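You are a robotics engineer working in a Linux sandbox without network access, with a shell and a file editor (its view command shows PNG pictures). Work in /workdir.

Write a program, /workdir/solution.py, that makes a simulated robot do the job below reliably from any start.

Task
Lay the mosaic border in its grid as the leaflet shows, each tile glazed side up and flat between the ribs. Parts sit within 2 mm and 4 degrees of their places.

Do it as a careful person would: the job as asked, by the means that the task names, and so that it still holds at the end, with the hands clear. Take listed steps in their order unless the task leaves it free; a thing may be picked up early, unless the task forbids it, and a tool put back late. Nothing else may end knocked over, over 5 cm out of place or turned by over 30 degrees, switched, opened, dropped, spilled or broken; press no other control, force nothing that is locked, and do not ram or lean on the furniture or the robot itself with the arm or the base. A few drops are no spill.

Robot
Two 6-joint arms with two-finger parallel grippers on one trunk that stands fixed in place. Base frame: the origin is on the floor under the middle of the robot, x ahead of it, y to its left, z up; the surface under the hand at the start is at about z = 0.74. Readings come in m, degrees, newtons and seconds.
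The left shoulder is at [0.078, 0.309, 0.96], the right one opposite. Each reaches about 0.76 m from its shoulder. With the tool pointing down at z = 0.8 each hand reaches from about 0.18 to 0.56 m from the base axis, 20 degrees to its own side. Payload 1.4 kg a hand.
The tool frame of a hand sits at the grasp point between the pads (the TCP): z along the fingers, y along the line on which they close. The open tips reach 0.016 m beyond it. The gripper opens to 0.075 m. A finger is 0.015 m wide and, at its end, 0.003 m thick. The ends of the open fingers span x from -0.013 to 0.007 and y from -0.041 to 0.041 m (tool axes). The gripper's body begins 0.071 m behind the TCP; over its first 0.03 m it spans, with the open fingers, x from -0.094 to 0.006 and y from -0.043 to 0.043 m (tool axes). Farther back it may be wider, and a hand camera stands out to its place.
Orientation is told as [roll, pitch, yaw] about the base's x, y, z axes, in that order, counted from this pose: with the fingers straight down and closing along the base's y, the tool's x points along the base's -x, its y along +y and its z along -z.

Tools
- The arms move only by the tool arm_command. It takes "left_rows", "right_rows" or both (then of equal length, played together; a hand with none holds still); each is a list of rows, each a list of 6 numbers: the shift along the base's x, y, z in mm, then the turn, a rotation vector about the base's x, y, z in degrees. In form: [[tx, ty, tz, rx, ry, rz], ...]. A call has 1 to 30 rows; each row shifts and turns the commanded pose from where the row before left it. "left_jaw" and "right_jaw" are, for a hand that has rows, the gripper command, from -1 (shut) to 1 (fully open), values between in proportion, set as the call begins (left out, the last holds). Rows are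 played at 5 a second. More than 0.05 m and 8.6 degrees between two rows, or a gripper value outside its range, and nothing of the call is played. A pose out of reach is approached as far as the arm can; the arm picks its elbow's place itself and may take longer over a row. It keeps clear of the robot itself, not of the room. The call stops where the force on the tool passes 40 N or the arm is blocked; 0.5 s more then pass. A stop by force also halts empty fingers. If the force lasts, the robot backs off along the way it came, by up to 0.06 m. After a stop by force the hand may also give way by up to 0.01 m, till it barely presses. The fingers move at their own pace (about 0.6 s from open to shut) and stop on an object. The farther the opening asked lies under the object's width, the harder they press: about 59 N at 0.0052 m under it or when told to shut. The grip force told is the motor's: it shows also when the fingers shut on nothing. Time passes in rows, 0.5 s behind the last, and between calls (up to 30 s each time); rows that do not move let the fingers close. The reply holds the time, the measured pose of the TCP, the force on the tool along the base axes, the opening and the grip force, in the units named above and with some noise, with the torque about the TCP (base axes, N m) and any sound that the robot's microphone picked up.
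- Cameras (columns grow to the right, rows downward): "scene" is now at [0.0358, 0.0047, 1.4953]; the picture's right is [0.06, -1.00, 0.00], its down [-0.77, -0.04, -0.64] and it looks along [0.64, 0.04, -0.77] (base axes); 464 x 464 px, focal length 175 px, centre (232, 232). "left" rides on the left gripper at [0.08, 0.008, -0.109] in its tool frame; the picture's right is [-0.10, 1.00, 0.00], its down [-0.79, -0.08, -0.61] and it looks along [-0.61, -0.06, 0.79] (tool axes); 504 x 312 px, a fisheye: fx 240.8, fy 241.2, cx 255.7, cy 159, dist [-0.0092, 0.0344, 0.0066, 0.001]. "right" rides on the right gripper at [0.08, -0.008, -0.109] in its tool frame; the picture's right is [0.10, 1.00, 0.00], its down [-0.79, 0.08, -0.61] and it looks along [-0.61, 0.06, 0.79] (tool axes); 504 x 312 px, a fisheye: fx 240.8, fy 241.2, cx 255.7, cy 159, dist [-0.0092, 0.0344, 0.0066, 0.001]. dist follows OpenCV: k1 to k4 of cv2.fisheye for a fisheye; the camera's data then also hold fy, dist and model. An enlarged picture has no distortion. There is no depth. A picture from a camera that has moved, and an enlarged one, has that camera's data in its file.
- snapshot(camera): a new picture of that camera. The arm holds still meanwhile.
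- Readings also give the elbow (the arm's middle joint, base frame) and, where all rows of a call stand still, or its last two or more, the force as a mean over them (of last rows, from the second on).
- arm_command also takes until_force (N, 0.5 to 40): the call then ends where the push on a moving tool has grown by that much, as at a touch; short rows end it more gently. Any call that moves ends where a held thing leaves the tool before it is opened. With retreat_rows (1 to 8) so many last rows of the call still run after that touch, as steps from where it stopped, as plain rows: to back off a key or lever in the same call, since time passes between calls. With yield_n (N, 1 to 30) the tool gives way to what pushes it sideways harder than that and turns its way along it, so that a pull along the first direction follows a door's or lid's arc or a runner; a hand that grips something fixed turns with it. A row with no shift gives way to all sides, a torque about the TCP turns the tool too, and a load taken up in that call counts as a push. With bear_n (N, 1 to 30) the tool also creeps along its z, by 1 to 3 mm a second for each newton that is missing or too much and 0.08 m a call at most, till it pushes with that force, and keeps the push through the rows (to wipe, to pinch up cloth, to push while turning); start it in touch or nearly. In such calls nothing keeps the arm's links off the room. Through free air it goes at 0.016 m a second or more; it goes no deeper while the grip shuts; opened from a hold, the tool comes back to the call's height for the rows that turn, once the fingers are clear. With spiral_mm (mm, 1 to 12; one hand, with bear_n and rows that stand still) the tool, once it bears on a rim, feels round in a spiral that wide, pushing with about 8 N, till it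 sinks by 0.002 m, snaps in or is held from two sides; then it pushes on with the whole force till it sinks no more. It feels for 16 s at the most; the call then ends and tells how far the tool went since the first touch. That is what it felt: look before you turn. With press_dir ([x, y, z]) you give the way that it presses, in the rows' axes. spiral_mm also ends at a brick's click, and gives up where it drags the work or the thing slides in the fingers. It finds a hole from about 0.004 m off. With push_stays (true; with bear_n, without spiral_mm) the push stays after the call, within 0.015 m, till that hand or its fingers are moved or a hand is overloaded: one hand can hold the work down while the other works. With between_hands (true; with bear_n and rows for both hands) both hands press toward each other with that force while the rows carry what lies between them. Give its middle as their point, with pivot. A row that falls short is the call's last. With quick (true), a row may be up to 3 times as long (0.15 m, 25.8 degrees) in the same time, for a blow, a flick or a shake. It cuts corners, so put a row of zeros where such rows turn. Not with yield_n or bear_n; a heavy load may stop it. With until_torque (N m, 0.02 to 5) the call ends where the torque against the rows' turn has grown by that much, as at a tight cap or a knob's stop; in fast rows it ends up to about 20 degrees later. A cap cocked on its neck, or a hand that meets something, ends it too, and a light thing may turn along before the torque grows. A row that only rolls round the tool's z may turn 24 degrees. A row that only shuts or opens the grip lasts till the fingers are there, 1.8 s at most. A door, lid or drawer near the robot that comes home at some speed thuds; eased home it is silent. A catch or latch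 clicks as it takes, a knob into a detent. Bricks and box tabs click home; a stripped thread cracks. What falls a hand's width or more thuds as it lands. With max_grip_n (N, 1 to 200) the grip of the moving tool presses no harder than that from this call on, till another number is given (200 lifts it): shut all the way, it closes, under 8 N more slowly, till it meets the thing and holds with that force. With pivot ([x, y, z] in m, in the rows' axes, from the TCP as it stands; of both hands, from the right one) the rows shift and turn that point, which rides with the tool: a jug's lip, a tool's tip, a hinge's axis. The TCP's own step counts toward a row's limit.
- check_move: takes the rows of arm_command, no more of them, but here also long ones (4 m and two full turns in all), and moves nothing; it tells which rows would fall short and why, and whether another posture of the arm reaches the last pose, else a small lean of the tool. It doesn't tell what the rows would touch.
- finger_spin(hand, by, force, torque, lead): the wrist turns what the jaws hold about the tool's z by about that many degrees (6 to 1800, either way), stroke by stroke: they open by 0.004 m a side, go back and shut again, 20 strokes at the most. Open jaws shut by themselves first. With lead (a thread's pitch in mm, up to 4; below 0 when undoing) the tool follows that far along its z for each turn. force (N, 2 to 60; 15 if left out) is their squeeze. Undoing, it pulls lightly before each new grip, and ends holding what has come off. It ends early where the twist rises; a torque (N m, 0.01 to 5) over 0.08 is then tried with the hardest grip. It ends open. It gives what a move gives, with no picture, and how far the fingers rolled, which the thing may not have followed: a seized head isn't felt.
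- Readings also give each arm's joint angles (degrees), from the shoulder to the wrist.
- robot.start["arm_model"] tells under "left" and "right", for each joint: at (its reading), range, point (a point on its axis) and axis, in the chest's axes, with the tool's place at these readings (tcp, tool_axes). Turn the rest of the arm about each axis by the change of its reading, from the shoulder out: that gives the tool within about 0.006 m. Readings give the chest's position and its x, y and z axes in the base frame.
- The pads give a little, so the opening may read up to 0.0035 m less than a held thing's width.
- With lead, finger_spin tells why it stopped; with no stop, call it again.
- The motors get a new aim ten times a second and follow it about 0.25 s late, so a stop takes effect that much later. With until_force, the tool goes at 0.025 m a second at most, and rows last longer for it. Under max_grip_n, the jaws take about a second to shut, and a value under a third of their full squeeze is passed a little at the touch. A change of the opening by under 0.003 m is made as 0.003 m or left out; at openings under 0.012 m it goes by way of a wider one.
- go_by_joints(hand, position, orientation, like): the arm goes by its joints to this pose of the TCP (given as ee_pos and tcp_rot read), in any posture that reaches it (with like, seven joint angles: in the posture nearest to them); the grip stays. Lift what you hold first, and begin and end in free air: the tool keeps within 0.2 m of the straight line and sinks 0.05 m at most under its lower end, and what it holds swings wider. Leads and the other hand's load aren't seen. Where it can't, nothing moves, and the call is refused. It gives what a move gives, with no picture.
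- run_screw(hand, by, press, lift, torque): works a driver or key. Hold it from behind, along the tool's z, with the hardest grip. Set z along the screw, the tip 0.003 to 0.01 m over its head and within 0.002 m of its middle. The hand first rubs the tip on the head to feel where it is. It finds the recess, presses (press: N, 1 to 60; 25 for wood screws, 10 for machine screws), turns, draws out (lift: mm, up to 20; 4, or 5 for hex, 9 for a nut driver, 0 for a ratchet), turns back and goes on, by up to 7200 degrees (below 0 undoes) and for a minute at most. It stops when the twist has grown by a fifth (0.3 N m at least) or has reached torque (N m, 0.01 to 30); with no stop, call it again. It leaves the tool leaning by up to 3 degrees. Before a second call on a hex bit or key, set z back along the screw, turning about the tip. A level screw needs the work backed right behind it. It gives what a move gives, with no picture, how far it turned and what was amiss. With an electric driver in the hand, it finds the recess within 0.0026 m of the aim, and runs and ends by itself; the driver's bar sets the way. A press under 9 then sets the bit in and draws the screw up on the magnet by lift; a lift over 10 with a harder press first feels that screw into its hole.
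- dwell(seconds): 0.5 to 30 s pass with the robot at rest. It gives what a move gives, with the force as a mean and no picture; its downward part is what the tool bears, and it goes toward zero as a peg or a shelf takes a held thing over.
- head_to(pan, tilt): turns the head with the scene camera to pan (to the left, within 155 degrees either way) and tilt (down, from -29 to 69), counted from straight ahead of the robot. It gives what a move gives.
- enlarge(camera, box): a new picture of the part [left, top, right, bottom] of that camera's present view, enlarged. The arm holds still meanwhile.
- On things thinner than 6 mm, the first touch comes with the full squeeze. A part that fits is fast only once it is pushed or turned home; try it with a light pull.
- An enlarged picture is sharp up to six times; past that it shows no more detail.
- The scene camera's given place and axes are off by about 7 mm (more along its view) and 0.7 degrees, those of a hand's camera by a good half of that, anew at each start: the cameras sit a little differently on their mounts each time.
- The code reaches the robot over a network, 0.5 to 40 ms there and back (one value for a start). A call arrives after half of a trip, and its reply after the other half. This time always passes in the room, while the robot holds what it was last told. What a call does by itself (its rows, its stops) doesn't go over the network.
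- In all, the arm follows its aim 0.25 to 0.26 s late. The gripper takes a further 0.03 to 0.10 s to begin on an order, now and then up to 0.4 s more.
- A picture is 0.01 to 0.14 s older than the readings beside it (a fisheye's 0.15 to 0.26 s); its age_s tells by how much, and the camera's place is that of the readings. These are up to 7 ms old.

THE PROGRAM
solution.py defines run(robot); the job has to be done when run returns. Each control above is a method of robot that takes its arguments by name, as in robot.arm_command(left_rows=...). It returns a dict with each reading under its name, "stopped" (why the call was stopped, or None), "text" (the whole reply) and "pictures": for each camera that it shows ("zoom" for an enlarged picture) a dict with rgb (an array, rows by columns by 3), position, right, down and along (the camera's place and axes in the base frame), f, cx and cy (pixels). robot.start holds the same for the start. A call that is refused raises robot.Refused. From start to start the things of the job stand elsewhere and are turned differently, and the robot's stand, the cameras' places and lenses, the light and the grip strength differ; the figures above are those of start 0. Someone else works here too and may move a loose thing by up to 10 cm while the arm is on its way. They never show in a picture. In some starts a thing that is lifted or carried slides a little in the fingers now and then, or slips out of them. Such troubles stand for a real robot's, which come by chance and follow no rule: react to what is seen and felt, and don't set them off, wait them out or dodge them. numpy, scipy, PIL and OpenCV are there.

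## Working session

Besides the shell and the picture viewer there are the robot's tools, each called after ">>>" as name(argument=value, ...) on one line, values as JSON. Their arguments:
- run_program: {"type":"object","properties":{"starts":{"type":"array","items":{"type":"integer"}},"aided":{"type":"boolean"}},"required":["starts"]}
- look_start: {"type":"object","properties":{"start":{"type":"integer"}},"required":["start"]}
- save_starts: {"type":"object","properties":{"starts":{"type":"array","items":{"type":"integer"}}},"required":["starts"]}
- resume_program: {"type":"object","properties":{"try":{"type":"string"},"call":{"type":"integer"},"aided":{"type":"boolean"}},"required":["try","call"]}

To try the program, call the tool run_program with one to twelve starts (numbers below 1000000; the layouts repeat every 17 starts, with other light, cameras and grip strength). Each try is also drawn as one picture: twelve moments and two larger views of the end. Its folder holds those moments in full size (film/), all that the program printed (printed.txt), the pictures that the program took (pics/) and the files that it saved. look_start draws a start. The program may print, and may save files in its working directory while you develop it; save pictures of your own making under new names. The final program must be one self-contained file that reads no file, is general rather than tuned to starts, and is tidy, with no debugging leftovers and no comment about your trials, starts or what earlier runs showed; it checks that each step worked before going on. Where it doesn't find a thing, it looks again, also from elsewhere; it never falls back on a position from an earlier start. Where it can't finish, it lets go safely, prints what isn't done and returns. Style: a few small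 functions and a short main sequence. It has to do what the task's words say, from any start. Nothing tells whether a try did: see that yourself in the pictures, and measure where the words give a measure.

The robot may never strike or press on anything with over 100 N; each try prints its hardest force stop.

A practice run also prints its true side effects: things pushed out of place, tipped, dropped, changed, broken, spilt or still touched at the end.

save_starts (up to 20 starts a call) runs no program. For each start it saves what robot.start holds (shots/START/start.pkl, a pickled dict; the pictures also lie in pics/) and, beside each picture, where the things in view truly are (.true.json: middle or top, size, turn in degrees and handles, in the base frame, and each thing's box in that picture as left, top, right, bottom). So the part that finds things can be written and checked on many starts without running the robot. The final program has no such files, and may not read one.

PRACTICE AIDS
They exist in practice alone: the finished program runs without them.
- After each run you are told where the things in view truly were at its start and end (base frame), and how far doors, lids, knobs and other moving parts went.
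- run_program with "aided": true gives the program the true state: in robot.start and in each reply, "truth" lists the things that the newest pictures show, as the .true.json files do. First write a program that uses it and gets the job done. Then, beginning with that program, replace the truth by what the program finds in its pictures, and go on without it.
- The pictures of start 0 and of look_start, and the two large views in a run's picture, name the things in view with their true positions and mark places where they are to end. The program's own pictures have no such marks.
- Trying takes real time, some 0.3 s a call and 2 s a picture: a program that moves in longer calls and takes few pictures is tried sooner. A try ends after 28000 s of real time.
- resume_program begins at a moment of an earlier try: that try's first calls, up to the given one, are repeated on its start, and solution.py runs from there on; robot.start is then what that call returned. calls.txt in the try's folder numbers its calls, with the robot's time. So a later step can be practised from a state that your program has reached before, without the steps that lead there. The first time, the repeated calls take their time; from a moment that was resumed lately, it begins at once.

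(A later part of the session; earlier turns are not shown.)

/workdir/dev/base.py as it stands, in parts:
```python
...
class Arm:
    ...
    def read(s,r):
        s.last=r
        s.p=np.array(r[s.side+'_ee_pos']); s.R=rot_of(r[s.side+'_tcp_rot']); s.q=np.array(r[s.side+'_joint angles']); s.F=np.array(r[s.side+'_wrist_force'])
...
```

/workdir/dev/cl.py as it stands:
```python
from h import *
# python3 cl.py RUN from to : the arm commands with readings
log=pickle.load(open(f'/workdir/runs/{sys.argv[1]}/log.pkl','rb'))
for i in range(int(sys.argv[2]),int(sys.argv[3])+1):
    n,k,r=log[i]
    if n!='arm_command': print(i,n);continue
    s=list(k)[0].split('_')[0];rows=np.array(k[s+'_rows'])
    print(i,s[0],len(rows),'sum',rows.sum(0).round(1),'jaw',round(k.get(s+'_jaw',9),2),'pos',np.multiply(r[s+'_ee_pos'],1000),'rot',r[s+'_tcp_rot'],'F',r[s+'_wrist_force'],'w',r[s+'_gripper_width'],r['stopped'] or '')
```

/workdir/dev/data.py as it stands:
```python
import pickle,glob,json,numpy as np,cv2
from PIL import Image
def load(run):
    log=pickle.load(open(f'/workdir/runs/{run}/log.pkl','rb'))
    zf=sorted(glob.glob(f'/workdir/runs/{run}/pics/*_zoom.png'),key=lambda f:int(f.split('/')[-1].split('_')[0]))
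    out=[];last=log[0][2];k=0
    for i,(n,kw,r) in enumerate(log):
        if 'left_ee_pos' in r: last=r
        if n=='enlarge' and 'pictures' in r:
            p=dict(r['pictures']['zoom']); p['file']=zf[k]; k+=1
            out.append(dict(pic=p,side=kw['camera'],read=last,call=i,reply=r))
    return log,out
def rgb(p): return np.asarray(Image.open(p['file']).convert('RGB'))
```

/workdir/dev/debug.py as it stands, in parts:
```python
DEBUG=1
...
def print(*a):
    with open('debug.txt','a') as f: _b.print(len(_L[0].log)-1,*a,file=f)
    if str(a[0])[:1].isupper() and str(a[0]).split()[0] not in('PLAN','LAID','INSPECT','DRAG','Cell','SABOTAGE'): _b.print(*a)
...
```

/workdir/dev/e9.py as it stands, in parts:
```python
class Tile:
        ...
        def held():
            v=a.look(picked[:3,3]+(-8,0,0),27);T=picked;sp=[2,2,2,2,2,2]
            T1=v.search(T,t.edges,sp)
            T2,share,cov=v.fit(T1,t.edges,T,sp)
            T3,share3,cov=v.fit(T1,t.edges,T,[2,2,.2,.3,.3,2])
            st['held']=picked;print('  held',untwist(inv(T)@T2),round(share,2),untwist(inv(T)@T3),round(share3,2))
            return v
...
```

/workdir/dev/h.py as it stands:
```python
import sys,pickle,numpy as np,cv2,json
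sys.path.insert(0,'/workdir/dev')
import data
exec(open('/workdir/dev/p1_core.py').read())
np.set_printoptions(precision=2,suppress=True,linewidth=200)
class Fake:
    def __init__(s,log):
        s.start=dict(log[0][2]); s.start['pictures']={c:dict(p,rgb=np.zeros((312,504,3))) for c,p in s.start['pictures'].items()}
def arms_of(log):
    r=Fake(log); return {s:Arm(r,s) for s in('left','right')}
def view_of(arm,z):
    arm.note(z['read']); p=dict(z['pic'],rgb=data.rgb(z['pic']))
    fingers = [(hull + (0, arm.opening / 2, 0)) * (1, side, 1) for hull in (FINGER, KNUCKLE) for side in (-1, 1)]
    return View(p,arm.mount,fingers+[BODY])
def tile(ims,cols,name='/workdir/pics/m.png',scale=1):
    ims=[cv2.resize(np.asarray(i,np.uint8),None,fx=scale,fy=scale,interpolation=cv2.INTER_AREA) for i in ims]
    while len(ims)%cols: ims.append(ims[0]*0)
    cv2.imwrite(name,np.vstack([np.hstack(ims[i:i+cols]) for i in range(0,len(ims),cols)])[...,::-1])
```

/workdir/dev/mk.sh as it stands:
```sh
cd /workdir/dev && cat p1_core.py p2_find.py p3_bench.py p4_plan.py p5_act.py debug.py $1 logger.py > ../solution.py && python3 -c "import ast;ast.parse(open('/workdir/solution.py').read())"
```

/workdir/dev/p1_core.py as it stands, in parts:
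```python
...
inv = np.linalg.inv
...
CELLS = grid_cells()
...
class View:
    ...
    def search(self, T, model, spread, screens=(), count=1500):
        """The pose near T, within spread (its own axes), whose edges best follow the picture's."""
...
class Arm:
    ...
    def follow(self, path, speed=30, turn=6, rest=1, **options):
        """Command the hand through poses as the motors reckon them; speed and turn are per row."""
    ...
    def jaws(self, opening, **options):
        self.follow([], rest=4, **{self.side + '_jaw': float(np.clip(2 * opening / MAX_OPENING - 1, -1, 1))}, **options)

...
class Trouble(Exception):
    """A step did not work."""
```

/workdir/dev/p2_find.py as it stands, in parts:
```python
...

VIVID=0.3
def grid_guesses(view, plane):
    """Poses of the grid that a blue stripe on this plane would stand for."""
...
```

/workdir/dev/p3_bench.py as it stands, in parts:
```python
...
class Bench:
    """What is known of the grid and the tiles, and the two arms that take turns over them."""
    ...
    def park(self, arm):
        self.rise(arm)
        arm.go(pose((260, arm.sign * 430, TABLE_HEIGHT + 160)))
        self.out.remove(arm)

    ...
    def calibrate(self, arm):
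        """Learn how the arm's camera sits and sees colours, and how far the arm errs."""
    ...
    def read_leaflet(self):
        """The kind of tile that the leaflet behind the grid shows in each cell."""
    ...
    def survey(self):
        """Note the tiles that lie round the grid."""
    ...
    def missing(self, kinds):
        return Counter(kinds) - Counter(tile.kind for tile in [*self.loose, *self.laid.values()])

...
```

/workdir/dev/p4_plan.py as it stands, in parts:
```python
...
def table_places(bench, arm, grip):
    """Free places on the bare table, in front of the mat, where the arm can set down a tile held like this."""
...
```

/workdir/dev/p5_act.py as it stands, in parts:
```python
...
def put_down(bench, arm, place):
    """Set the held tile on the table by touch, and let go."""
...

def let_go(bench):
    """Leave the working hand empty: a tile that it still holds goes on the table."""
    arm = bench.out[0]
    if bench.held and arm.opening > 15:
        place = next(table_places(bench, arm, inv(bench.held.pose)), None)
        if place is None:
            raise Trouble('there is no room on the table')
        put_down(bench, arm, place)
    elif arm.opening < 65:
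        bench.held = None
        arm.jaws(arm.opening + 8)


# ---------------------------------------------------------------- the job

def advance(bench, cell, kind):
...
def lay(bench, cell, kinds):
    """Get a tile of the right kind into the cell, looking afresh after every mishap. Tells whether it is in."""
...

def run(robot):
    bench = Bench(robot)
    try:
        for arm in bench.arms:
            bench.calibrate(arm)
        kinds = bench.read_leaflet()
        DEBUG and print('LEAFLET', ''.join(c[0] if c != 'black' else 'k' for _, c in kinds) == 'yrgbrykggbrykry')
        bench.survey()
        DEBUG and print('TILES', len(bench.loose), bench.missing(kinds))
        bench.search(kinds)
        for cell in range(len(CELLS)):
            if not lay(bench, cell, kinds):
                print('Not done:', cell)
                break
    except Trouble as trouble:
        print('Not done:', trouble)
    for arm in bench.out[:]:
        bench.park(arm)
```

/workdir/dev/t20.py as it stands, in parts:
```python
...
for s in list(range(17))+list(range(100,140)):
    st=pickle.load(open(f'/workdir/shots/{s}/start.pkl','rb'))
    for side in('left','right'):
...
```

```bash
cd /workdir/dev; python3 - <<'E'
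s=open('p2_find.py').read()
s=s.replace("VIVID=0.3\n","").replace("> VIVID","> 0.3")
open('p2_find.py','w').write(s)
s=open('p5_act.py').read()
old=s[s.index("def let_go"):s.index("# ---------------------------------------------------------------- the job")]
new='''def let_go(bench):
    """Leave the working hand empty: a tile that it still holds goes on the table."""
    arm = bench.out[0]
    arm.follow([], rest=3)
    if bench.held and arm.opening > 15:
        place = next(table_places(bench, arm, inv(bench.held.pose)), None)
        if place is None:
            raise Trouble('there is no room on the table')
        put_down(bench, arm, place)
    else:
        bench.held = None
        arm.jaws(arm.opening + 8)


'''
s=s.replace(old,new)
old=s[s.index("def run(robot)"):]
new='''def withdraw(bench):
    """Let go and take the hands clear."""
    for _ in range(3):
        try:
            let_go(bench)
            for arm in bench.out[:]:
                bench.park(arm)
            return
        except Trouble as trouble:
            print('While withdrawing:', trouble)


def run(robot):
    bench = Bench(robot)
    try:
        for arm in bench.arms:
            bench.calibrate(arm)
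        kinds = bench.read_leaflet()
        DEBUG and print('LEAFLET', ''.join(c[0] if c != 'black' else 'k' for _, c in kinds) == 'yrgbrykggbrykry')
        bench.survey()
        DEBUG and print('TILES', len(bench.loose), bench.missing(kinds))
        bench.search(kinds)
        for cell in range(len(CELLS)):
            lay(bench, cell, kinds)
    except (Trouble, robot.Refused) as trouble:
        print('Stopped:', trouble)
    withdraw(bench)
    empty = [cell + 1 for cell in range(len(CELLS)) if cell not in bench.laid]
    print(f'Not done: cells {empty}, counted from the back left.' if empty else 'The border is laid.')
'''
s=s.replace(old,new)
open('p5_act.py','w').write(s)
E
bash mk.sh; cat /tmp/c.txt; python3 - <<'E'
import pickle,numpy as np
out,_=pickle.load(open('/workdir/dev/cols.pkl','rb'))
for c in 'KRGYB':
    v=np.array([o['rgb']*90/o['wb'] for o in out if o['col']==c and o['share']>.6])
    print(c,np.percentile(v,[0,10,50,90,100],axis=0).round().T.tolist())
E
```

```text
LEAFLET True
TILES 15
TROUBLE 2 the left arm stopped: stopped in row 7 (left hand): the held thing left the tool; the commanded pose is now the measured one (104, array([479.18, 222.69, 795.59,   0.01,  -4.63,   1.24]))
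TROUBLE 3 a tile is not where it was (134, array([486.63, 280.61, 772.49,  -6.6 ,  -8.61, -72.62]))
TROUBLE 3 a tile was not found (318, array([ 253.51, -392.31,  894.31,    0.06,    0.72,   34.34]))
017_start16 142 420
K [[37.0, 38.0, 42.0, 50.0, 50.0], [32.0, 33.0, 38.0, 44.0, 46.0], [27.0, 28.0, 34.0, 39.0, 43.0]]
R [[91.0, 102.0, 151.0, 182.0, 194.0], [40.0, 46.0, 64.0, 75.0, 79.0], [28.0, 33.0, 46.0, 57.0, 64.0]]
G [[80.0, 89.0, 108.0, 124.0, 139.0], [89.0, 95.0, 115.0, 131.0, 147.0], [40.0, 44.0, 52.0, 62.0, 73.0]]
Y [[109.0, 123.0, 172.0, 212.0, 222.0], [77.0, 87.0, 126.0, 155.0, 162.0], [11.0, 19.0, 29.0, 47.0, 60.0]]
B [[77.0, 80.0, 89.0, 108.0, 118.0], [48.0, 52.0, 58.0, 71.0, 83.0], [22.0, 27.0, 34.0, 48.0, 62.0]]
```

>>> run_program(starts=[16], aided=true)

```text
start 16: the program ran to its end; ended at 1122 s after 689 calls; force stops 1, the hardest at 44 N; side effects: none; picture: runs/018_start16/film.png
truly, at the start (base frame, m): mosaic grid middle [0.462, 0.024, 0.756], turned -88.0 degrees; square mosaic tile middle [0.514, -0.196, 0.754], turned -87.0 degrees; narrow mosaic tile middle [0.413, 0.327, 0.754], turned -90.0 degrees; square mosaic tile middle [0.601, -0.276, 0.754], turned -89.0 degrees; narrow mosaic tile middle [0.495, 0.264, 0.754], turned 19.0 degrees; square mosaic tile middle [0.592, -0.072, 0.754], turned -85.0 degrees; narrow mosaic tile middle [0.433, -0.281, 0.754], turned -85.0 degrees; square mosaic tile middle [0.517, -0.278, 0.754], turned -89.0 degrees; narrow mosaic tile middle [0.579, 0.26, 0.754], turned 8.0 degrees; square mosaic tile middle [0.497, 0.329, 0.754], turned -87.0 degrees; square mosaic tile middle [0.586, 0.128, 0.754], turned -92.0 degrees; narrow mosaic tile middle [0.449, -0.191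, 0.754], turned 122.0 degrees; square mosaic tile middle [0.416, 0.245, 0.754], turned -90.0 degrees; narrow mosaic tile middle [0.589, 0.028, 0.754], turned -85.0 degrees; square mosaic tile middle [0.59, 0.348, 0.754], turned -87.0 degrees; square mosaic tile middle [0.598, -0.194, 0.754], turned -87.0 degrees
truly, at the end (base frame, m): mosaic grid middle [0.462, 0.024, 0.756], turned -88.0 degrees; square mosaic tile middle [0.439, 0.023, 0.764], turned -88.0 degrees; narrow mosaic tile middle [0.488, 0.114, 0.764], turned -88.0 degrees; square mosaic tile middle [0.436, 0.151, 0.764], turned -88.0 degrees; narrow mosaic tile middle [0.491, 0.038, 0.764], turned 92.0 degrees; square mosaic tile middle [0.492, 0.0, 0.764], turned -88.0 degrees; narrow mosaic tile middle [0.492, -0.039, 0.764], turned -88.0 degrees; square mosaic tile middle [0.494, -0.077, 0.764], turned -88.0 degrees; narrow mosaic tile middle [0.495, -0.115, 0.764], turned -88.0 degrees; square mosaic tile middle [0.49, 0.076, 0.764], turned -88.0 degrees; square mosaic tile middle [0.437, 0.1, 0.764], turned -88.0 degrees; narrow mosaic tile middle [0.438, 0.062, 0.764], turned 92.0 degrees; square mosaic tile middle [0.487, 0.152, 0.764], turned -88.0 degrees; narrow mosaic tile middle [0.441, -0.015, 0.764], turned -88.0 degrees; square mosaic tile middle [0.443, -0.053, 0.764], turned -89.0 degrees; square mosaic tile middle [0.444, -0.104, 0.764], turned -88.0 degrees
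LEAFLET True
TILES 15 Counter()
The border is laid.
```

```bash
cd /workdir; grep -E "^[0-9]+ (PLAN|LAID|INSPECT|DRAG|Cell|   glimpse|   table)" runs/018_start16/debug.txt | cut -c1-200
```

```text
50 PLAN 0 ('square', 'yellow') direct left [401.94 256.64 748.87  -0.05  -5.    -1.26]
62 Cell 1: stopped in row 5 (left hand): the held thing left the tool; the commanded pose is now the measured one
68    glimpse ('square', 'yellow') [411.54 256.37   0.73] 1.57 True
70 INSPECT ('square', 'yellow') [410.19 255.78 752.75   0.46   0.18  -1.63] [0.63, 0.75, 0.6, 0.5] False ('truth', [0.417, 0.244, 0.754], -91.0, 0)
70    glimpse ('narrow', 'red') [408.5  338.34   0.73] 1.03 False
70    glimpse ('narrow', 'brown') [489.33 273.36 108.73] 0.84 False
70    glimpse ('narrow', 'green') [569.43 266.37  96.73] 0.44 False
70 PLAN 0 ('square', 'yellow') direct left [404.05 255.96 747.75  -0.07  -5.    -1.63]
91 LAID 0 [ 0.03 -0.06  0.56  0.03 -0.25  0.03] 0.99 ('truth', [0.487, 0.152, 0.764], -88.0, 0)
91 PLAN 1 ('narrow', 'red') direct left [400.95 338.13 749.36  -0.06  -5.    -1.41]
130 LAID 1 [-1.2  -0.29  1.61 -0.31  0.29 -0.03] 0.81 ('truth', [0.487, 0.114, 0.764], -88.0, 0)
130 PLAN 2 ('square', 'green') direct left [486.14 339.51 748.43   0.09  -5.     2.09]
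163 LAID 2 [-0.31 -0.21  1.    0.16 -0.17 -0.1 ] 0.92 ('truth', [0.489, 0.076, 0.764], -88.0, 0)
163 PLAN 3 ('narrow', 'brown') direct left [487.39 280.12 748.48  -6.34  -8.62 -72.51]
190 LAID 3 [-1.05 -0.02  2.21 -0.71  3.59 -0.28] 0.73 ('truth', [0.49, 0.038, 0.764], 92.0, 0)
198 DRAG [3.98 0.57 0.  ] [-1.55  3.21 -4.14]
202 LAID 3 [-1.07 -0.08  1.51 -0.67  0.26 -0.06] 0.78 ('truth', [0.491, 0.038, 0.764], 92.0, 0)
202 PLAN 4 ('square', 'red') direct right [575.01 -69.08 748.51   0.72 -19.99   4.11]
208 Cell 5: stopped in row 9 (right hand): the force on the tool passed its limit at 44 N (the readings are from after the stop); the commanded pose is now the measured one
213    glimpse ('narrow', 'red') [634.73 107.38  90.73] 0.96 True
213    glimpse ('narrow', 'red') [ 605.93 -145.01   90.73] 0.53 True
213    glimpse ('narrow', 'yellow') [653.49  47.61  24.73] 0.52 True
213    glimpse ('narrow', 'yellow') [629.04 -74.71   0.73] 0.52 True
213    glimpse ('narrow', 'brown') [630.35 -20.69  18.73] 0.48 True
213    glimpse ('narrow', 'red') [641.95  11.46 120.73] 0.45 True
213    glimpse ('square', 'brown') [ 623.45 -106.78    0.73] 0.42 True
213    glimpse ('narrow', 'black') [ 632.13 -160.68   12.73] 0.41 True
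213    glimpse ('narrow', 'red') [ 641.75 -130.55  126.73] 0.3 True
213    glimpse ('narrow', 'brown') [599.12 -81.09  54.73] 0.3 True
213    glimpse ('narrow', 'black') [644.71 -48.51 132.73] 0.28 True
215    glimpse ('square', 'red') [580.28 -67.86   0.73] 0.64 True
217 INSPECT ('square', 'red') [582.92 -68.44 753.62  -0.14   0.32   3.94] [0.66, 0.86, 0.54, 0.5] False ('truth', [0.592, -0.072, 0.754], -85.0, 0)
217    glimpse ('narrow', 'black') [581.01  32.16   0.73] 0.45 False
217 PLAN 4 ('square', 'red') direct right [580.18 -68.63 748.62   0.86 -24.99   3.88]
242 LAID 4 [-0.83 -0.11  1.17  0.06  0.05  0.24] 0.76 ('truth', [0.491, 0.0, 0.764], -88.0, 0)
242 PLAN 5 ('narrow', 'yellow') direct right [ 409.38 -274.22  748.85    0.16   -5.      3.76]
273 LAID 5 [1.91 0.14 1.41 0.06 0.58 0.18] 0.76 ('truth', [0.492, -0.038, 0.764], -88.0, 0)
273 PLAN 6 ('square', 'black') direct right [ 494.68 -273.65  748.6     0.02   -5.      0.47]
312 LAID 6 [-0.73 -0.17  1.26  0.04  0.18  0.29] 0.84 ('truth', [0.494, -0.077, 0.764], -88.0, 0)
312 PLAN 7 ('narrow', 'green') table left [567.49 269.83 748.32   0.89 -14.98   6.78] -5.0
333    table -21.2
334 PLAN 7 ('narrow', 'green') direct right [327.68  54.19 739.75   3.94  -3.92  90.24]
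371 LAID 7 [-0.36  0.34  0.99  0.33  0.47  0.07] 0.84 ('truth', [0.495, -0.115, 0.764], -88.0, 0)
371 PLAN 8 ('square', 'green') table right [ 580.14 -274.49  748.7     0.08  -15.      0.58] -5.0
392    table -23.2
393 PLAN 8 ('square', 'green') direct left [325.17 -66.95 736.2    0.03  -5.     0.65]
422 LAID 8 [-1.28  0.33  3.46 -0.3   0.77 -0.21] 0.91 ('truth', [0.436, 0.151, 0.764], -88.0, 0)
422 PLAN 9 ('square', 'brown') direct left [572.64 139.31 748.43  -0.59 -25.    -2.67]
451 LAID 9 [-0.91  0.29  2.18  0.93 -0.47  0.03] 0.78 ('truth', [0.437, 0.1, 0.764], -88.0, 0)
451 PLAN 10 ('narrow', 'red') direct right [ 428.32 -187.5   748.9     2.69   -9.76   30.77]
473 Cell 11: the tile slid in the fingers
482    table -21.5
483 PLAN 10 ('narrow', 'red') direct left [326.48 -65.66 737.19   0.02  -5.     0.46]
510 LAID 10 [-1.22 -0.07  1.73 -1.02 -0.53 -0.47] 0.72 ('truth', [0.438, 0.061, 0.764], 92.0, 0)
510 PLAN 11 ('square', 'yellow') direct right [ 493.14 -191.88  748.07    0.1    -5.      2.26]
544 LAID 11 [-0.95 -0.18  2.    0.73 -0.82  0.35] 0.75 ('truth', [0.439, 0.023, 0.764], -88.0, 0)
544 PLAN 12 ('narrow', 'black') table left [578.25  35.99 748.4    1.16 -34.99   3.68] -5.0
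561    table -19.7
562 PLAN 12 ('narrow', 'black') direct right [324.9   60.83 740.39  -0.    -5.    -0.11]
592 LAID 12 [ 0.83  0.4  -0.68 -2.73 -2.73 -0.4 ] 0.79 ('truth', [0.441, -0.015, 0.764], -88.0, 0)
592 PLAN 13 ('square', 'red') direct left [581.42 357.81 748.33   0.39 -20.     2.18]
629 LAID 13 [-0.66 -0.29  2.13  0.8  -1.06  0.36] 0.59 ('truth', [0.443, -0.053, 0.764], -89.0, 0)
629 PLAN 14 ('square', 'yellow') direct right [ 578.89 -192.53  747.74    0.32  -15.      2.44]
642 Cell 15: stopped in row 5 (right hand): the held thing left the tool; the commanded pose is now the measured one
648    glimpse ('square', 'yellow') [ 580.43 -188.17    0.73] 1.12 True
650 INSPECT ('square', 'yellow') [ 584.11 -190.77  752.88   -0.58    0.48    1.93] [0.57, 0.82, 0.47, 0.51] False ('truth', [0.597, -0.191, 0.754], -87.0, 0)
650 PLAN 14 ('square', 'yellow') direct right [ 579.66 -190.92  747.88    0.25  -15.      1.93]
686 LAID 14 [ 0.25 -0.16  0.09  0.63 -0.77 -0.02] 0.9 ('truth', [0.444, -0.104, 0.764], -88.0, 0)
```

View /workdir/runs/018_start16/film.png

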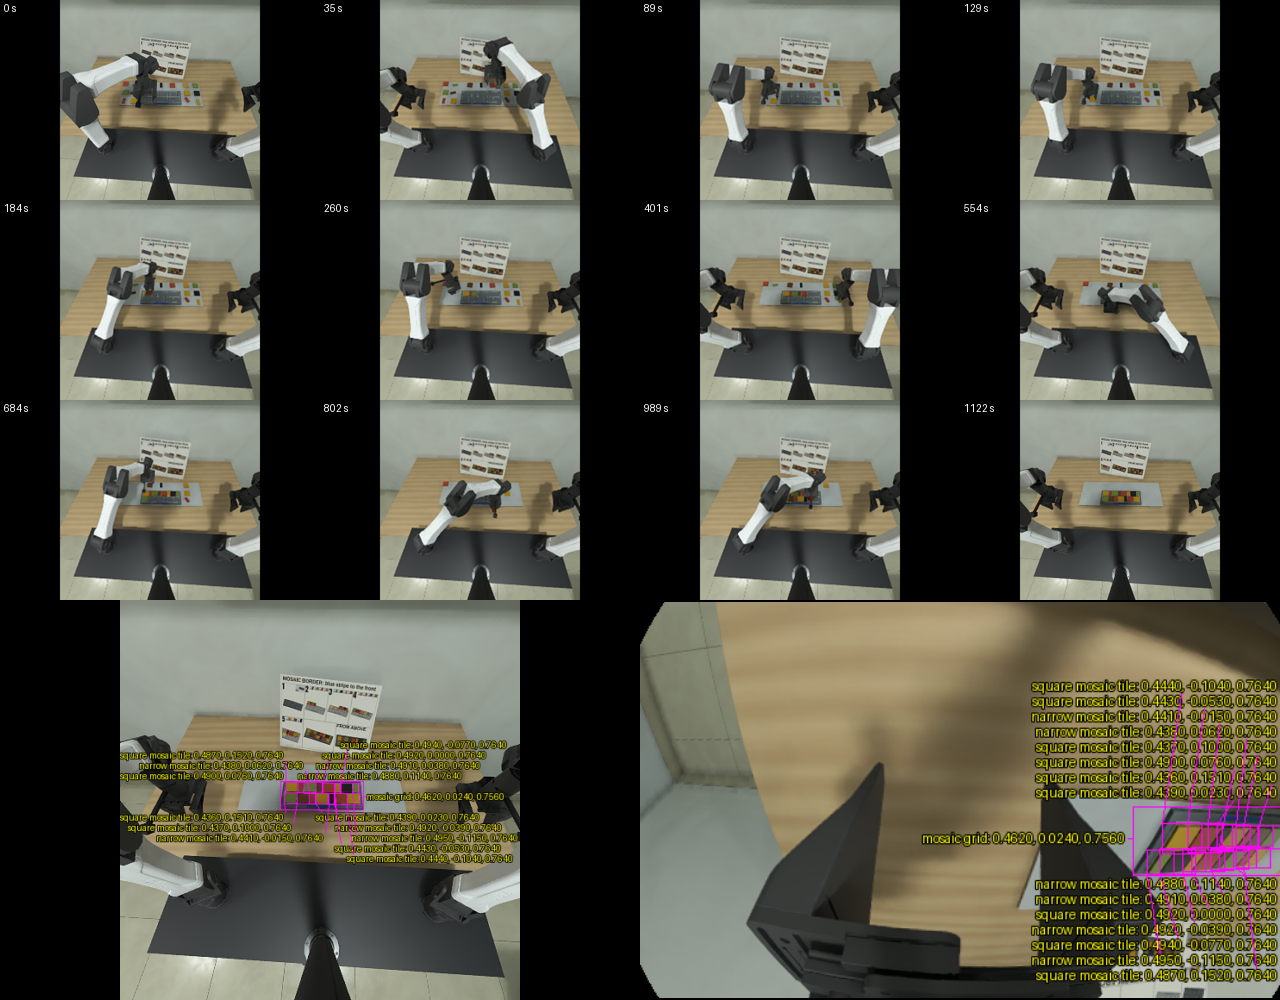

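```bash
cd /workdir/dev; awk '$1>=200 && $1<=222' ../runs/018_start16/debug.txt | grep -v glimpse | cut -c1-200; python3 cl.py 018_start16 202 214 | cut -c1-260; cat ov.py; python3 ov.py 018_start16 3 0.8 206 213 215
```

```text
202    grid [0.43 0.99 0.58 0.08 0.12 0.11] 0.83
202 LAID 3 [-1.07 -0.08  1.51 -0.67  0.26 -0.06] 0.78 ('truth', [0.491, 0.038, 0.764], 92.0, 0)
202 PLAN 4 ('square', 'red') direct right [575.01 -69.08 748.51   0.72 -19.99   4.11]
207    tile [9.07 3.96 2.3  0.06 0.1  0.13] 0.52 tips 16.6 red
207    steer 20 [12.49  5.7   6.34 -0.   -1.03  0.07]
208 Cell 5: stopped in row 9 (right hand): the force on the tool passed its limit at 44 N (the readings are from after the stop); the commanded pose is now the measured one
217 INSPECT ('square', 'red') [582.92 -68.44 753.62  -0.14   0.32   3.94] [0.66, 0.86, 0.54, 0.5] False ('truth', [0.592, -0.072, 0.754], -85.0, 0)
217 PLAN 4 ('square', 'red') direct right [580.18 -68.63 748.62   0.86 -24.99   3.88]
221    tile [-0.97  1.97 -0.47 -0.12 -0.1   0.16] 0.75 tips 31.1 red
221    steer 20 [-5.51  1.26 -8.1  -0.4   1.72 -0.25]
202 enlarge
203 l 16 sum [-203.4  369.7   99.3   -2.6   14.5    0.1] jaw 9 pos [269.3 413.5 915.3] rot [-1.6, 1.6, 0.7] F [-0.3, -0.8, -0.4] w 0.075 
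204 r 19 sum [ 297.5  393.6 -107.8    7.1  -18.1    4.8] jaw 9 pos [593.1 -58.8 814.2] rot [5.0, -26.5, 5.0] F [-3.5, -2.1, -0.7] w 0.075 
205 r 4 sum [0. 0. 0. 0. 0. 0.] jaw 0.65 pos [587.  -61.1 807.5] rot [4.4, -24.7, 5.1] F [0.0, -0.6, -0.8] w 0.0621 
206 r 12 sum [  0.   0. -10.  -0.   0.   0.] jaw 9 pos [585.4 -62.1 797.9] rot [4.7, -24.9, 5.1] F [3.7, 1.0, -0.2] w 0.0621 
207 enlarge
208 r 15 sum [11.9  5.9  6.8  0.  -1.   0. ] jaw 9 pos [591.2 -61.9 811. ] rot [5.1, -24.0, 4.9] F [-0.6, 0.0, -0.1] w 0.0621 stopped in row 9 (right hand): the force on the tool passed its limit at 44 N (the readings are from after the stop); the commanded po
209 r 3 sum [0. 0. 0. 0. 0. 0.] jaw 9 pos [592.6 -61.4 815.1] rot [5.4, -25.1, 4.8] F [0.9, 0.4, -0.2] w 0.0621 
210 r 4 sum [0. 0. 0. 0. 0. 0.] jaw 0.87 pos [593.  -61.6 815.4] rot [5.4, -25.2, 4.7] F [-1.6, -0.1, -1.0] w 0.0701 
211 r 3 sum [ 0.   0.  14.3  0.   0.   0. ] jaw 9 pos [595.2 -61.  832.4] rot [5.7, -25.9, 4.6] F [-3.4, -1.0, -0.4] w 0.0701 
212 r 7 sum [-70.1   1.3  82.5   0.7  -6.4  -4.5] jaw 9 pos [521.9 -62.1 911.4] rot [5.0, -30.7, 1.0] F [2.1, 1.4, 0.3] w 0.0701 
213 enlarge
214 r 4 sum [13.3 24.9 -4.8  0.4 -4.8 -0.3] jaw 9 pos [537.8 -36.2 910. ] rot [6.3, -36.8, -0.2] F [0.9, -0.5, 0.4] w 0.0701 
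from h import *
run=sys.argv[1];log,zs=data.load(run);fits=pickle.load(open(f'/workdir/runs/{run}/fits.pkl','rb'))
byc={z['call']:z for z in zs}
if len(sys.argv)==2:
    for z in zs: print(z['call'],z['side'],[(f['name'],round(f['share'],2)) for f in fits if f['call']==z['call']])
    sys.exit()
ims=[];sc=float(sys.argv[3])
for c in map(int,sys.argv[4:]):
    c=max(k for k in byc if k<=c)
    im=cv2.resize((255*(data.rgb(byc[c]['pic'])/255)**0.7).astype(np.uint8),None,fx=sc,fy=sc,interpolation=cv2.INTER_CUBIC)
    for f in fits:
        if f['call']==c:
            for p in f['spot']:
                x,y=((p+0.5)*sc-0.5).round().astype(int)
                if 0<=x<im.shape[1]-1 and 0<=y<im.shape[0]-1: im[y:y+1+(sc>1.4),x:x+1+(sc>1.4)]=(0,255,255) if f['size'] is not None else (255,0,255)
    cv2.putText(im,str(c)+' '+' '.join('%.2f'%f['share'] for f in fits if f['call']==c)[:40],(5,15),0,0.5,(255,255,0));ims.append(im)
tile(ims,int(sys.argv[2]))
```

View /workdir/pics/m.png

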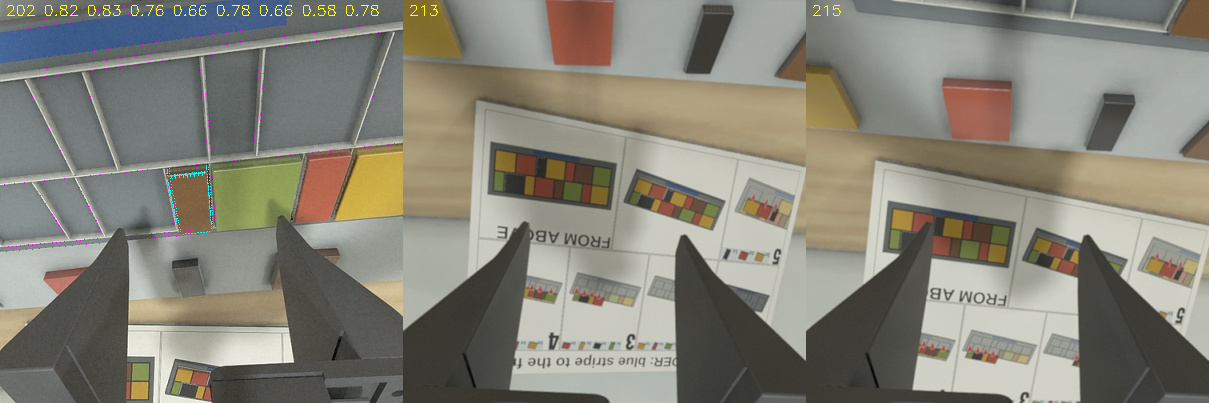

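```bash
cd /workdir/dev; python3 - <<'E'
from h import *
log,zs=data.load('018_start16')
for i in (204,205,206,208,209,212,214,216,218,219,220,222):
    n,k,r=log[i]
    print(i,r['right_joint angles'],r['right_elbow'],r['clock'])
print(np.array(log[208][1]['right_rows']))
print(log[208][2]['text'][:900])
E
awk '$1<=50' ../runs/018_start16/debug.txt | cut -c1-150
```

```text
204 [24.1, 66.9, 0.0, 40.3, 46.0, 93.6, 17.1] [0.3, -0.193, 1.064] 324.1
205 [24.1, 67.6, 0.0, 40.1, 47.5, 93.6, 17.2] [0.301, -0.1919, 1.061] 325.6
206 [24.0, 66.6, 0.0, 44.1, 44.2, 93.3, 17.2] [0.2999, -0.193, 1.0651] 328.6
208 [23.6, 70.3, 0.0, 33.8, 51.5, 92.6, 17.0] [0.306, -0.1919, 1.0491] 331.6
209 [23.6, 68.5, 0.0, 36.6, 49.3, 92.7, 17.0] [0.303, -0.1929, 1.057] 332.8
212 [28.2, 38.4, 0.0, 71.4, 40.4, 98.9, 23.4] [0.2221, -0.2129, 1.1671] 337.3
214 [30.7, 39.6, 0.0, 71.9, 32.9, 102.2, 24.9] [0.222, -0.2039, 1.1628] 339.7
216 [25.9, 53.3, 0.0, 56.9, 42.2, 96.6, 22.4] [0.268, -0.199, 1.1179] 342.5
218 [24.6, 58.0, 0.0, 57.0, 32.2, 96.2, 17.0] [0.282, -0.1989, 1.1] 344.9
219 [24.6, 58.0, 0.0, 57.3, 32.0, 96.2, 16.7] [0.2822, -0.1979, 1.1] 346.4
220 [24.6, 59.0, 0.0, 57.9, 30.3, 96.0, 16.6] [0.2839, -0.1969, 1.096] 349.4
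222 [24.9, 60.3, 0.0, 56.8, 32.2, 95.8, 17.3] [0.286, -0.195, 1.0909] 352.6
[[ 2.96  1.47  4.19  0.01 -0.26  0.  ]
 [ 2.96  1.47  4.19  0.01 -0.26  0.  ]
 [ 2.96  1.47  4.19  0.01 -0.26  0.  ]
 [ 2.96  1.47  4.19  0.01 -0.26  0.  ]
 [ 1.37 -1.78  3.84  0.21 -0.18  0.09]
 [ 1.37 -1.78  3.84  0.21 -0.18  0.09]
 [ 1.37 -1.78  3.84  0.21 -0.18  0.09]
 [ 0.    0.    0.    0.    0.    0.  ]
 [-1.37  1.78 -3.84 -0.21  0.18 -0.09]
 [-1.37  1.78 -3.84 -0.21  0.18 -0.09]
 [-1.37  1.78 -3.84 -0.21  0.18 -0.09]
 [ 0.02  0.01 -5.   -0.    0.    0.  ]
 [ 0.02  0.01 -5.   -0.    0.    0.  ]
 [ 0.    0.    0.    0.    0.    0.  ]
 [ 0.    0.    0.    0.    0.    0.  ]]
clock: 331.6
left_ee_pos: [0.2692, 0.4135, 0.9152]
left_tcp_rot: [-1.6, 1.6, 0.7]
left_wrist_force: [0.2, -0.7, -0.5]
left_ft_torque: [-0.01, 0.0, 0.01]
left_gripper_width: 0.075
left_grip_force: 0.1
left_joint angles: [-24.7, 5.2, 0.0, 114.5, 62.5, 89.2, -24.0]
left_elbow: [0.1, 0.3179, 1.223]
right_ee_pos: [0.5912, -0.0619, 0.811]
right_tcp_rot: [5.1, -24.0, 4.9]
right_wrist_force: [-0.6, 0.0, -0.1]
right_ft_torque: [0.0, 0.04, -0.01]
right_gripper_width: 0.0621
right_grip_force: 0.0
right_joint angles: [23.6, 70.3, 0.0, 33.8, 51.5, 92.6, 17.0]
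right_elbow: [0.306, -0.1919, 1.0491]
right joints allow a turn about the tool's z of: [100.0, -140.0]
chest position: [-0.0, -0.0001, 0.9601]
chest axes: [[1.0, 0.0, 0.0], [0.0, 1.0, 0.0], [0.0, 0.0, 1.0]]
head pan, tilt: [3.2, 60.8]
stops so far: 1, the hardest at 44 N
stopped in row 9 (right hand): the force on the tool passed its limit at 44
6 left [-0.21  2.32 -0.66  0.23  0.   -0.22] 0.1778449542792373
9    found grid [454.99  32.56 759.     0.87   2.53   0.75] 0.91
11    grid [ 0.93  1.55  2.34 -0.03  0.26  0.11] 0.91
13    grid [-1.12  1.44  0.93 -0.04  0.2  -0.33] 0.83
15    grid [ 0.57  1.12  1.85 -0.01 -0.05  0.17] 0.87
21 right [-3.97 -0.22  7.27 -0.38  0.   -0.14] 0.34290107416398996
24    found grid [473.66  62.51 781.34   5.48  -3.92   2.76] 0.78
26    grid [ 0.5   3.76  2.71 -0.22  1.13 -0.06] 0.89
28    grid [ 4.04 -1.68  1.79 -1.07  0.72 -0.25] 0.8
30    grid [ 2.39  1.69  2.62  0.06  0.45 -0.34] 0.84
32 LEAFLET True
35    scan ('square', 'yellow') [408.09 256.5  753.87  -1.26] 1.48 0.73
35    scan ('narrow', 'red') [407.1  337.98 754.36  -1.41] 1.05 0.71
35    scan ('narrow', 'brown') [487.62 274.39 753.27 107.17] 0.89 0.9
35    scan ('narrow', 'green') [569.27 268.48 753.63  96.39] 0.58 0.77
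35    scan ('narrow', 'red') [596.29 338.9  753.58  78.73] 0.42 0.11
35    scan ('narrow', 'green') [491.41 326.24 753.66   2.08] 0.33 0.57
37    scan ('narrow', 'brown') [488.97 275.06 753.48 107.3 ] 0.95 0.9
37    scan ('square', 'green') [492.29 339.73 753.43   2.09] 0.77 0.93
37    scan ('narrow', 'green') [571.52 269.16 753.42  96.6 ] 0.67 0.86
37    scan ('square', 'brown') [575.39 139.18 753.43  -2.71] 0.63 0.6
39    scan ('narrow', 'green') [571.91 270.36 753.32  96.82] 0.71 0.82
39    scan ('square', 'red') [585.02 357.94 753.33   2.21] 0.51 0.89
41    scan ('narrow', 'black') [579.3   36.06 753.4    3.8 ] 0.45 0.62
44    scan ('square', 'red') [580.75 -67.6  753.96   3.89] 0.55 0.75
46    scan ('square', 'yellow') [ 583.33 -192.34  752.74    2.46] 1.25 0.73
46    scan ('narrow', 'yellow') [ 511.78 -193.16  753.9    92.41] 0.75 0.4
46    scan ('square', 'green') [ 584.59 -274.44  753.7     0.59] 0.63 0.85
48    scan ('square', 'yellow') [ 499.29 -191.63  753.07    2.26] 1.52 0.8
48    scan ('narrow', 'red') [ 434.24 -186.03  754.34   30.92] 1.0 0.74
48    scan ('square', 'red') [578.6  -68.82 753.51   4.15] 0.89 0.59
48    scan ('square', 'black') [ 500.83 -273.6   753.6     0.47] 0.6 0.59
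50    scan ('narrow', 'yellow') [ 415.51 -273.82  753.85    3.76] 1.21 0.75
50    scan ('narrow', 'red') [ 432.87 -184.78  753.9    30.85] 1.03 0.58
50 TILES 15 Counter()
50 PLAN 0 ('square', 'yellow') direct left [401.94 256.64 748.87  -0.05  -5.    -1.26]
```

```bash
cd /workdir/dev; cat > t27.py <<'E'
from h import *
import glob
Fq=[]
for d in sorted(glob.glob('/workdir/runs/01[6-9]_*')+glob.glob('/workdir/runs/0[2-9]*_*')):
    log=pickle.load(open(d+'/log.pkl','rb'));prev=None;pi=0
    for i,(n,k,r) in enumerate(log):
        for s in('left','right'):
            if n=='arm_command' and s+'_rows' in k and s+'_joint angles' in r and r[s+'_ee_pos'][2]>0.80: Fq.append((r[s+'_joint angles'][3],np.linalg.norm(r[s+'_wrist_force'])))
        tr=r.get('truth')
        if tr and len(tr)==16:
            P=np.array([t['centre'] for t in tr])*1000
            if prev is not None:
                for j in range(16):
                    if np.linalg.norm(P[j]-prev[j])>6 and abs(P[j,2]-prev[j,2])<11 and P[j,2]<760 and prev[j,2]<760 and i-pi<12: print(d[-11:],pi,i,j,prev[j],P[j],pyaw[j],tr[j]['yaw'])
            prev=P;pi=i;pyaw=[t['yaw'] for t in tr]
Fq=np.array(Fq)
for a,b in((10,25),(25,35),(35,42),(42,50),(50,60),(60,80),(80,130)):
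    m=(Fq[:,0]>=a)&(Fq[:,0]<b)
    if m.any(): print(a,b,m.sum(),np.percentile(Fq[m,1],[50,95,100]))
E
python3 t27.py; grep -h "stops so far" ../runs/01[678]*/calls.txt | sort | uniq -c | head; tail -3 ../runs/018_start16/calls.txt | cut -c1-200
```

```text
/016_start2 217 218 8 [590. 199. 754.] [324.   6. 756.] -90.0 -91.0
/016_start2 260 261 3 [323.   3. 755.] [322.   2. 749.] -91.0 -91.0
/016_start2 367 368 13 [577. -38. 754.] [317.   3. 756.] 13.0 0.0
/016_start2 368 369 13 [317.   3. 756.] [318.   4. 750.] 0.0 0.0
/017_start1 232 233 8 [589. 202. 754.] [325. -14. 755.] -90.0 -90.0
017_start11 144 145 5 [580.  44. 754.] [570.  73. 754.] 46.0 43.0
017_start11 162 163 14 [332.  16. 755.] [332.  16. 747.] -91.0 -91.0
017_start11 201 202 6 [ 409. -174.  754.] [317.   8. 757.] 32.0 0.0
017_start11 202 203 6 [317.   8. 757.] [317.   9. 750.] 0.0 0.0
017_start11 322 323 3 [ 589. -174.  754.] [316.  10. 755.] -91.0 -90.0
017_start11 323 324 3 [316.  10. 755.] [317.  10. 747.] -90.0 -90.0
017_start11 422 423 1 [505. -90. 754.] [318.   8. 751.] -89.0 -90.0
017_start14 151 152 10 [587. 180. 754.] [563. 227. 754.] -94.0 -95.0
017_start14 282 283 3 [ 601. -206.  754.] [323.   0. 752.] 94.0 91.0
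017_start14 283 284 3 [323.   0. 752.] [323.  -1. 746.] 91.0 91.0
017_start14 453 454 5 [588.  -8. 754.] [326.   7. 753.] -100.0 -90.0
017_start14 454 455 5 [326.   7. 753.] [327.   7. 747.] -90.0 -90.0
/017_start4 165 166 6 [ 414. -179.  754.] [324.  -8. 757.] -89.0 -89.0
/017_start4 166 167 6 [324.  -8. 757.] [325.  -9. 751.] -89.0 -89.0
/017_start4 268 269 3 [ 583. -181.  754.] [325. -11. 758.] -92.0 -89.0
/017_start4 269 270 3 [325. -11. 758.] [324. -11. 752.] -89.0 -89.0
/017_start4 337 338 11 [430. -94. 754.] [325.  -9. 757.] -44.0 0.0
/017_start4 383 384 1 [501. -97. 754.] [322.  -9. 759.] -91.0 -89.0
/017_start4 384 385 1 [322.  -9. 759.] [321.  -9. 752.] -89.0 -89.0
/017_start4 443 444 5 [587.  20. 754.] [566.  83. 754.] -89.0 -91.0
/017_start4 485 486 15 [ 585. -102.  754.] [586. -96. 754.] -90.0 -91.0
/017_start6 235 236 8 [589. 254. 754.] [323.  20. 754.] -90.0 -94.0
/017_start6 236 237 8 [323.  20. 754.] [322.  21. 746.] -94.0 -94.0
/017_start6 276 277 3 [ 589. -274.  754.] [319.  13. 756.] -90.0 -94.0
10 25 6 [ 2.03 25.53 33.22]
25 35 17 [2.82 4.16 4.37]
35 42 63 [1.95 3.67 4.18]
42 50 130 [1.88 3.34 4.47]
50 60 235 [1.98 3.13 3.95]
60 80 637 [1.61 2.75 3.51]
80 130 724 [1.21 2.24 3.  ]
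687 1117.5 s arm_command
688 1118.8 s arm_command
689 1122.4 s arm_command
```

```bash
cd /workdir/dev; cat > t28.py <<'E'
from h import *
# overhead redraw of the scene picture on the mat's plane, for the mat's extent and the leaflet's foot
ims=[]
for s in (0,3,8,11,16,6):
    st=pickle.load(open(f'/workdir/shots/{s}/start.pkl','rb'));p=st['pictures']['scene']
    X,Y=np.mgrid[900:150:-2,550:-550:-2];P=np.dstack([X,Y,X*0+745.])-np.multiply(p['position'],1000)
    u=P@p['right']/(P@p['along'])*p['f']+p['cx'];v=P@p['down']/(P@p['along'])*p['f']+p['cy']
    im=cv2.remap(np.asarray(p['rgb']),u.astype('f')-.5,v.astype('f')-.5,cv2.INTER_CUBIC)
    for x in range(200,900,100): cv2.line(im,(0,(900-x)//2),(550,(900-x)//2),(0,255,255),1);cv2.putText(im,str(x),(0,(900-x)//2),0,.4,(0,0,0))
    for y in range(-400,500,200): cv2.line(im,((550-y)//2,0),((550-y)//2,375),(0,255,255),1)
    ims.append(im)
tile(ims,3)
E
python3 t28.py
```

```text
(no output)
```

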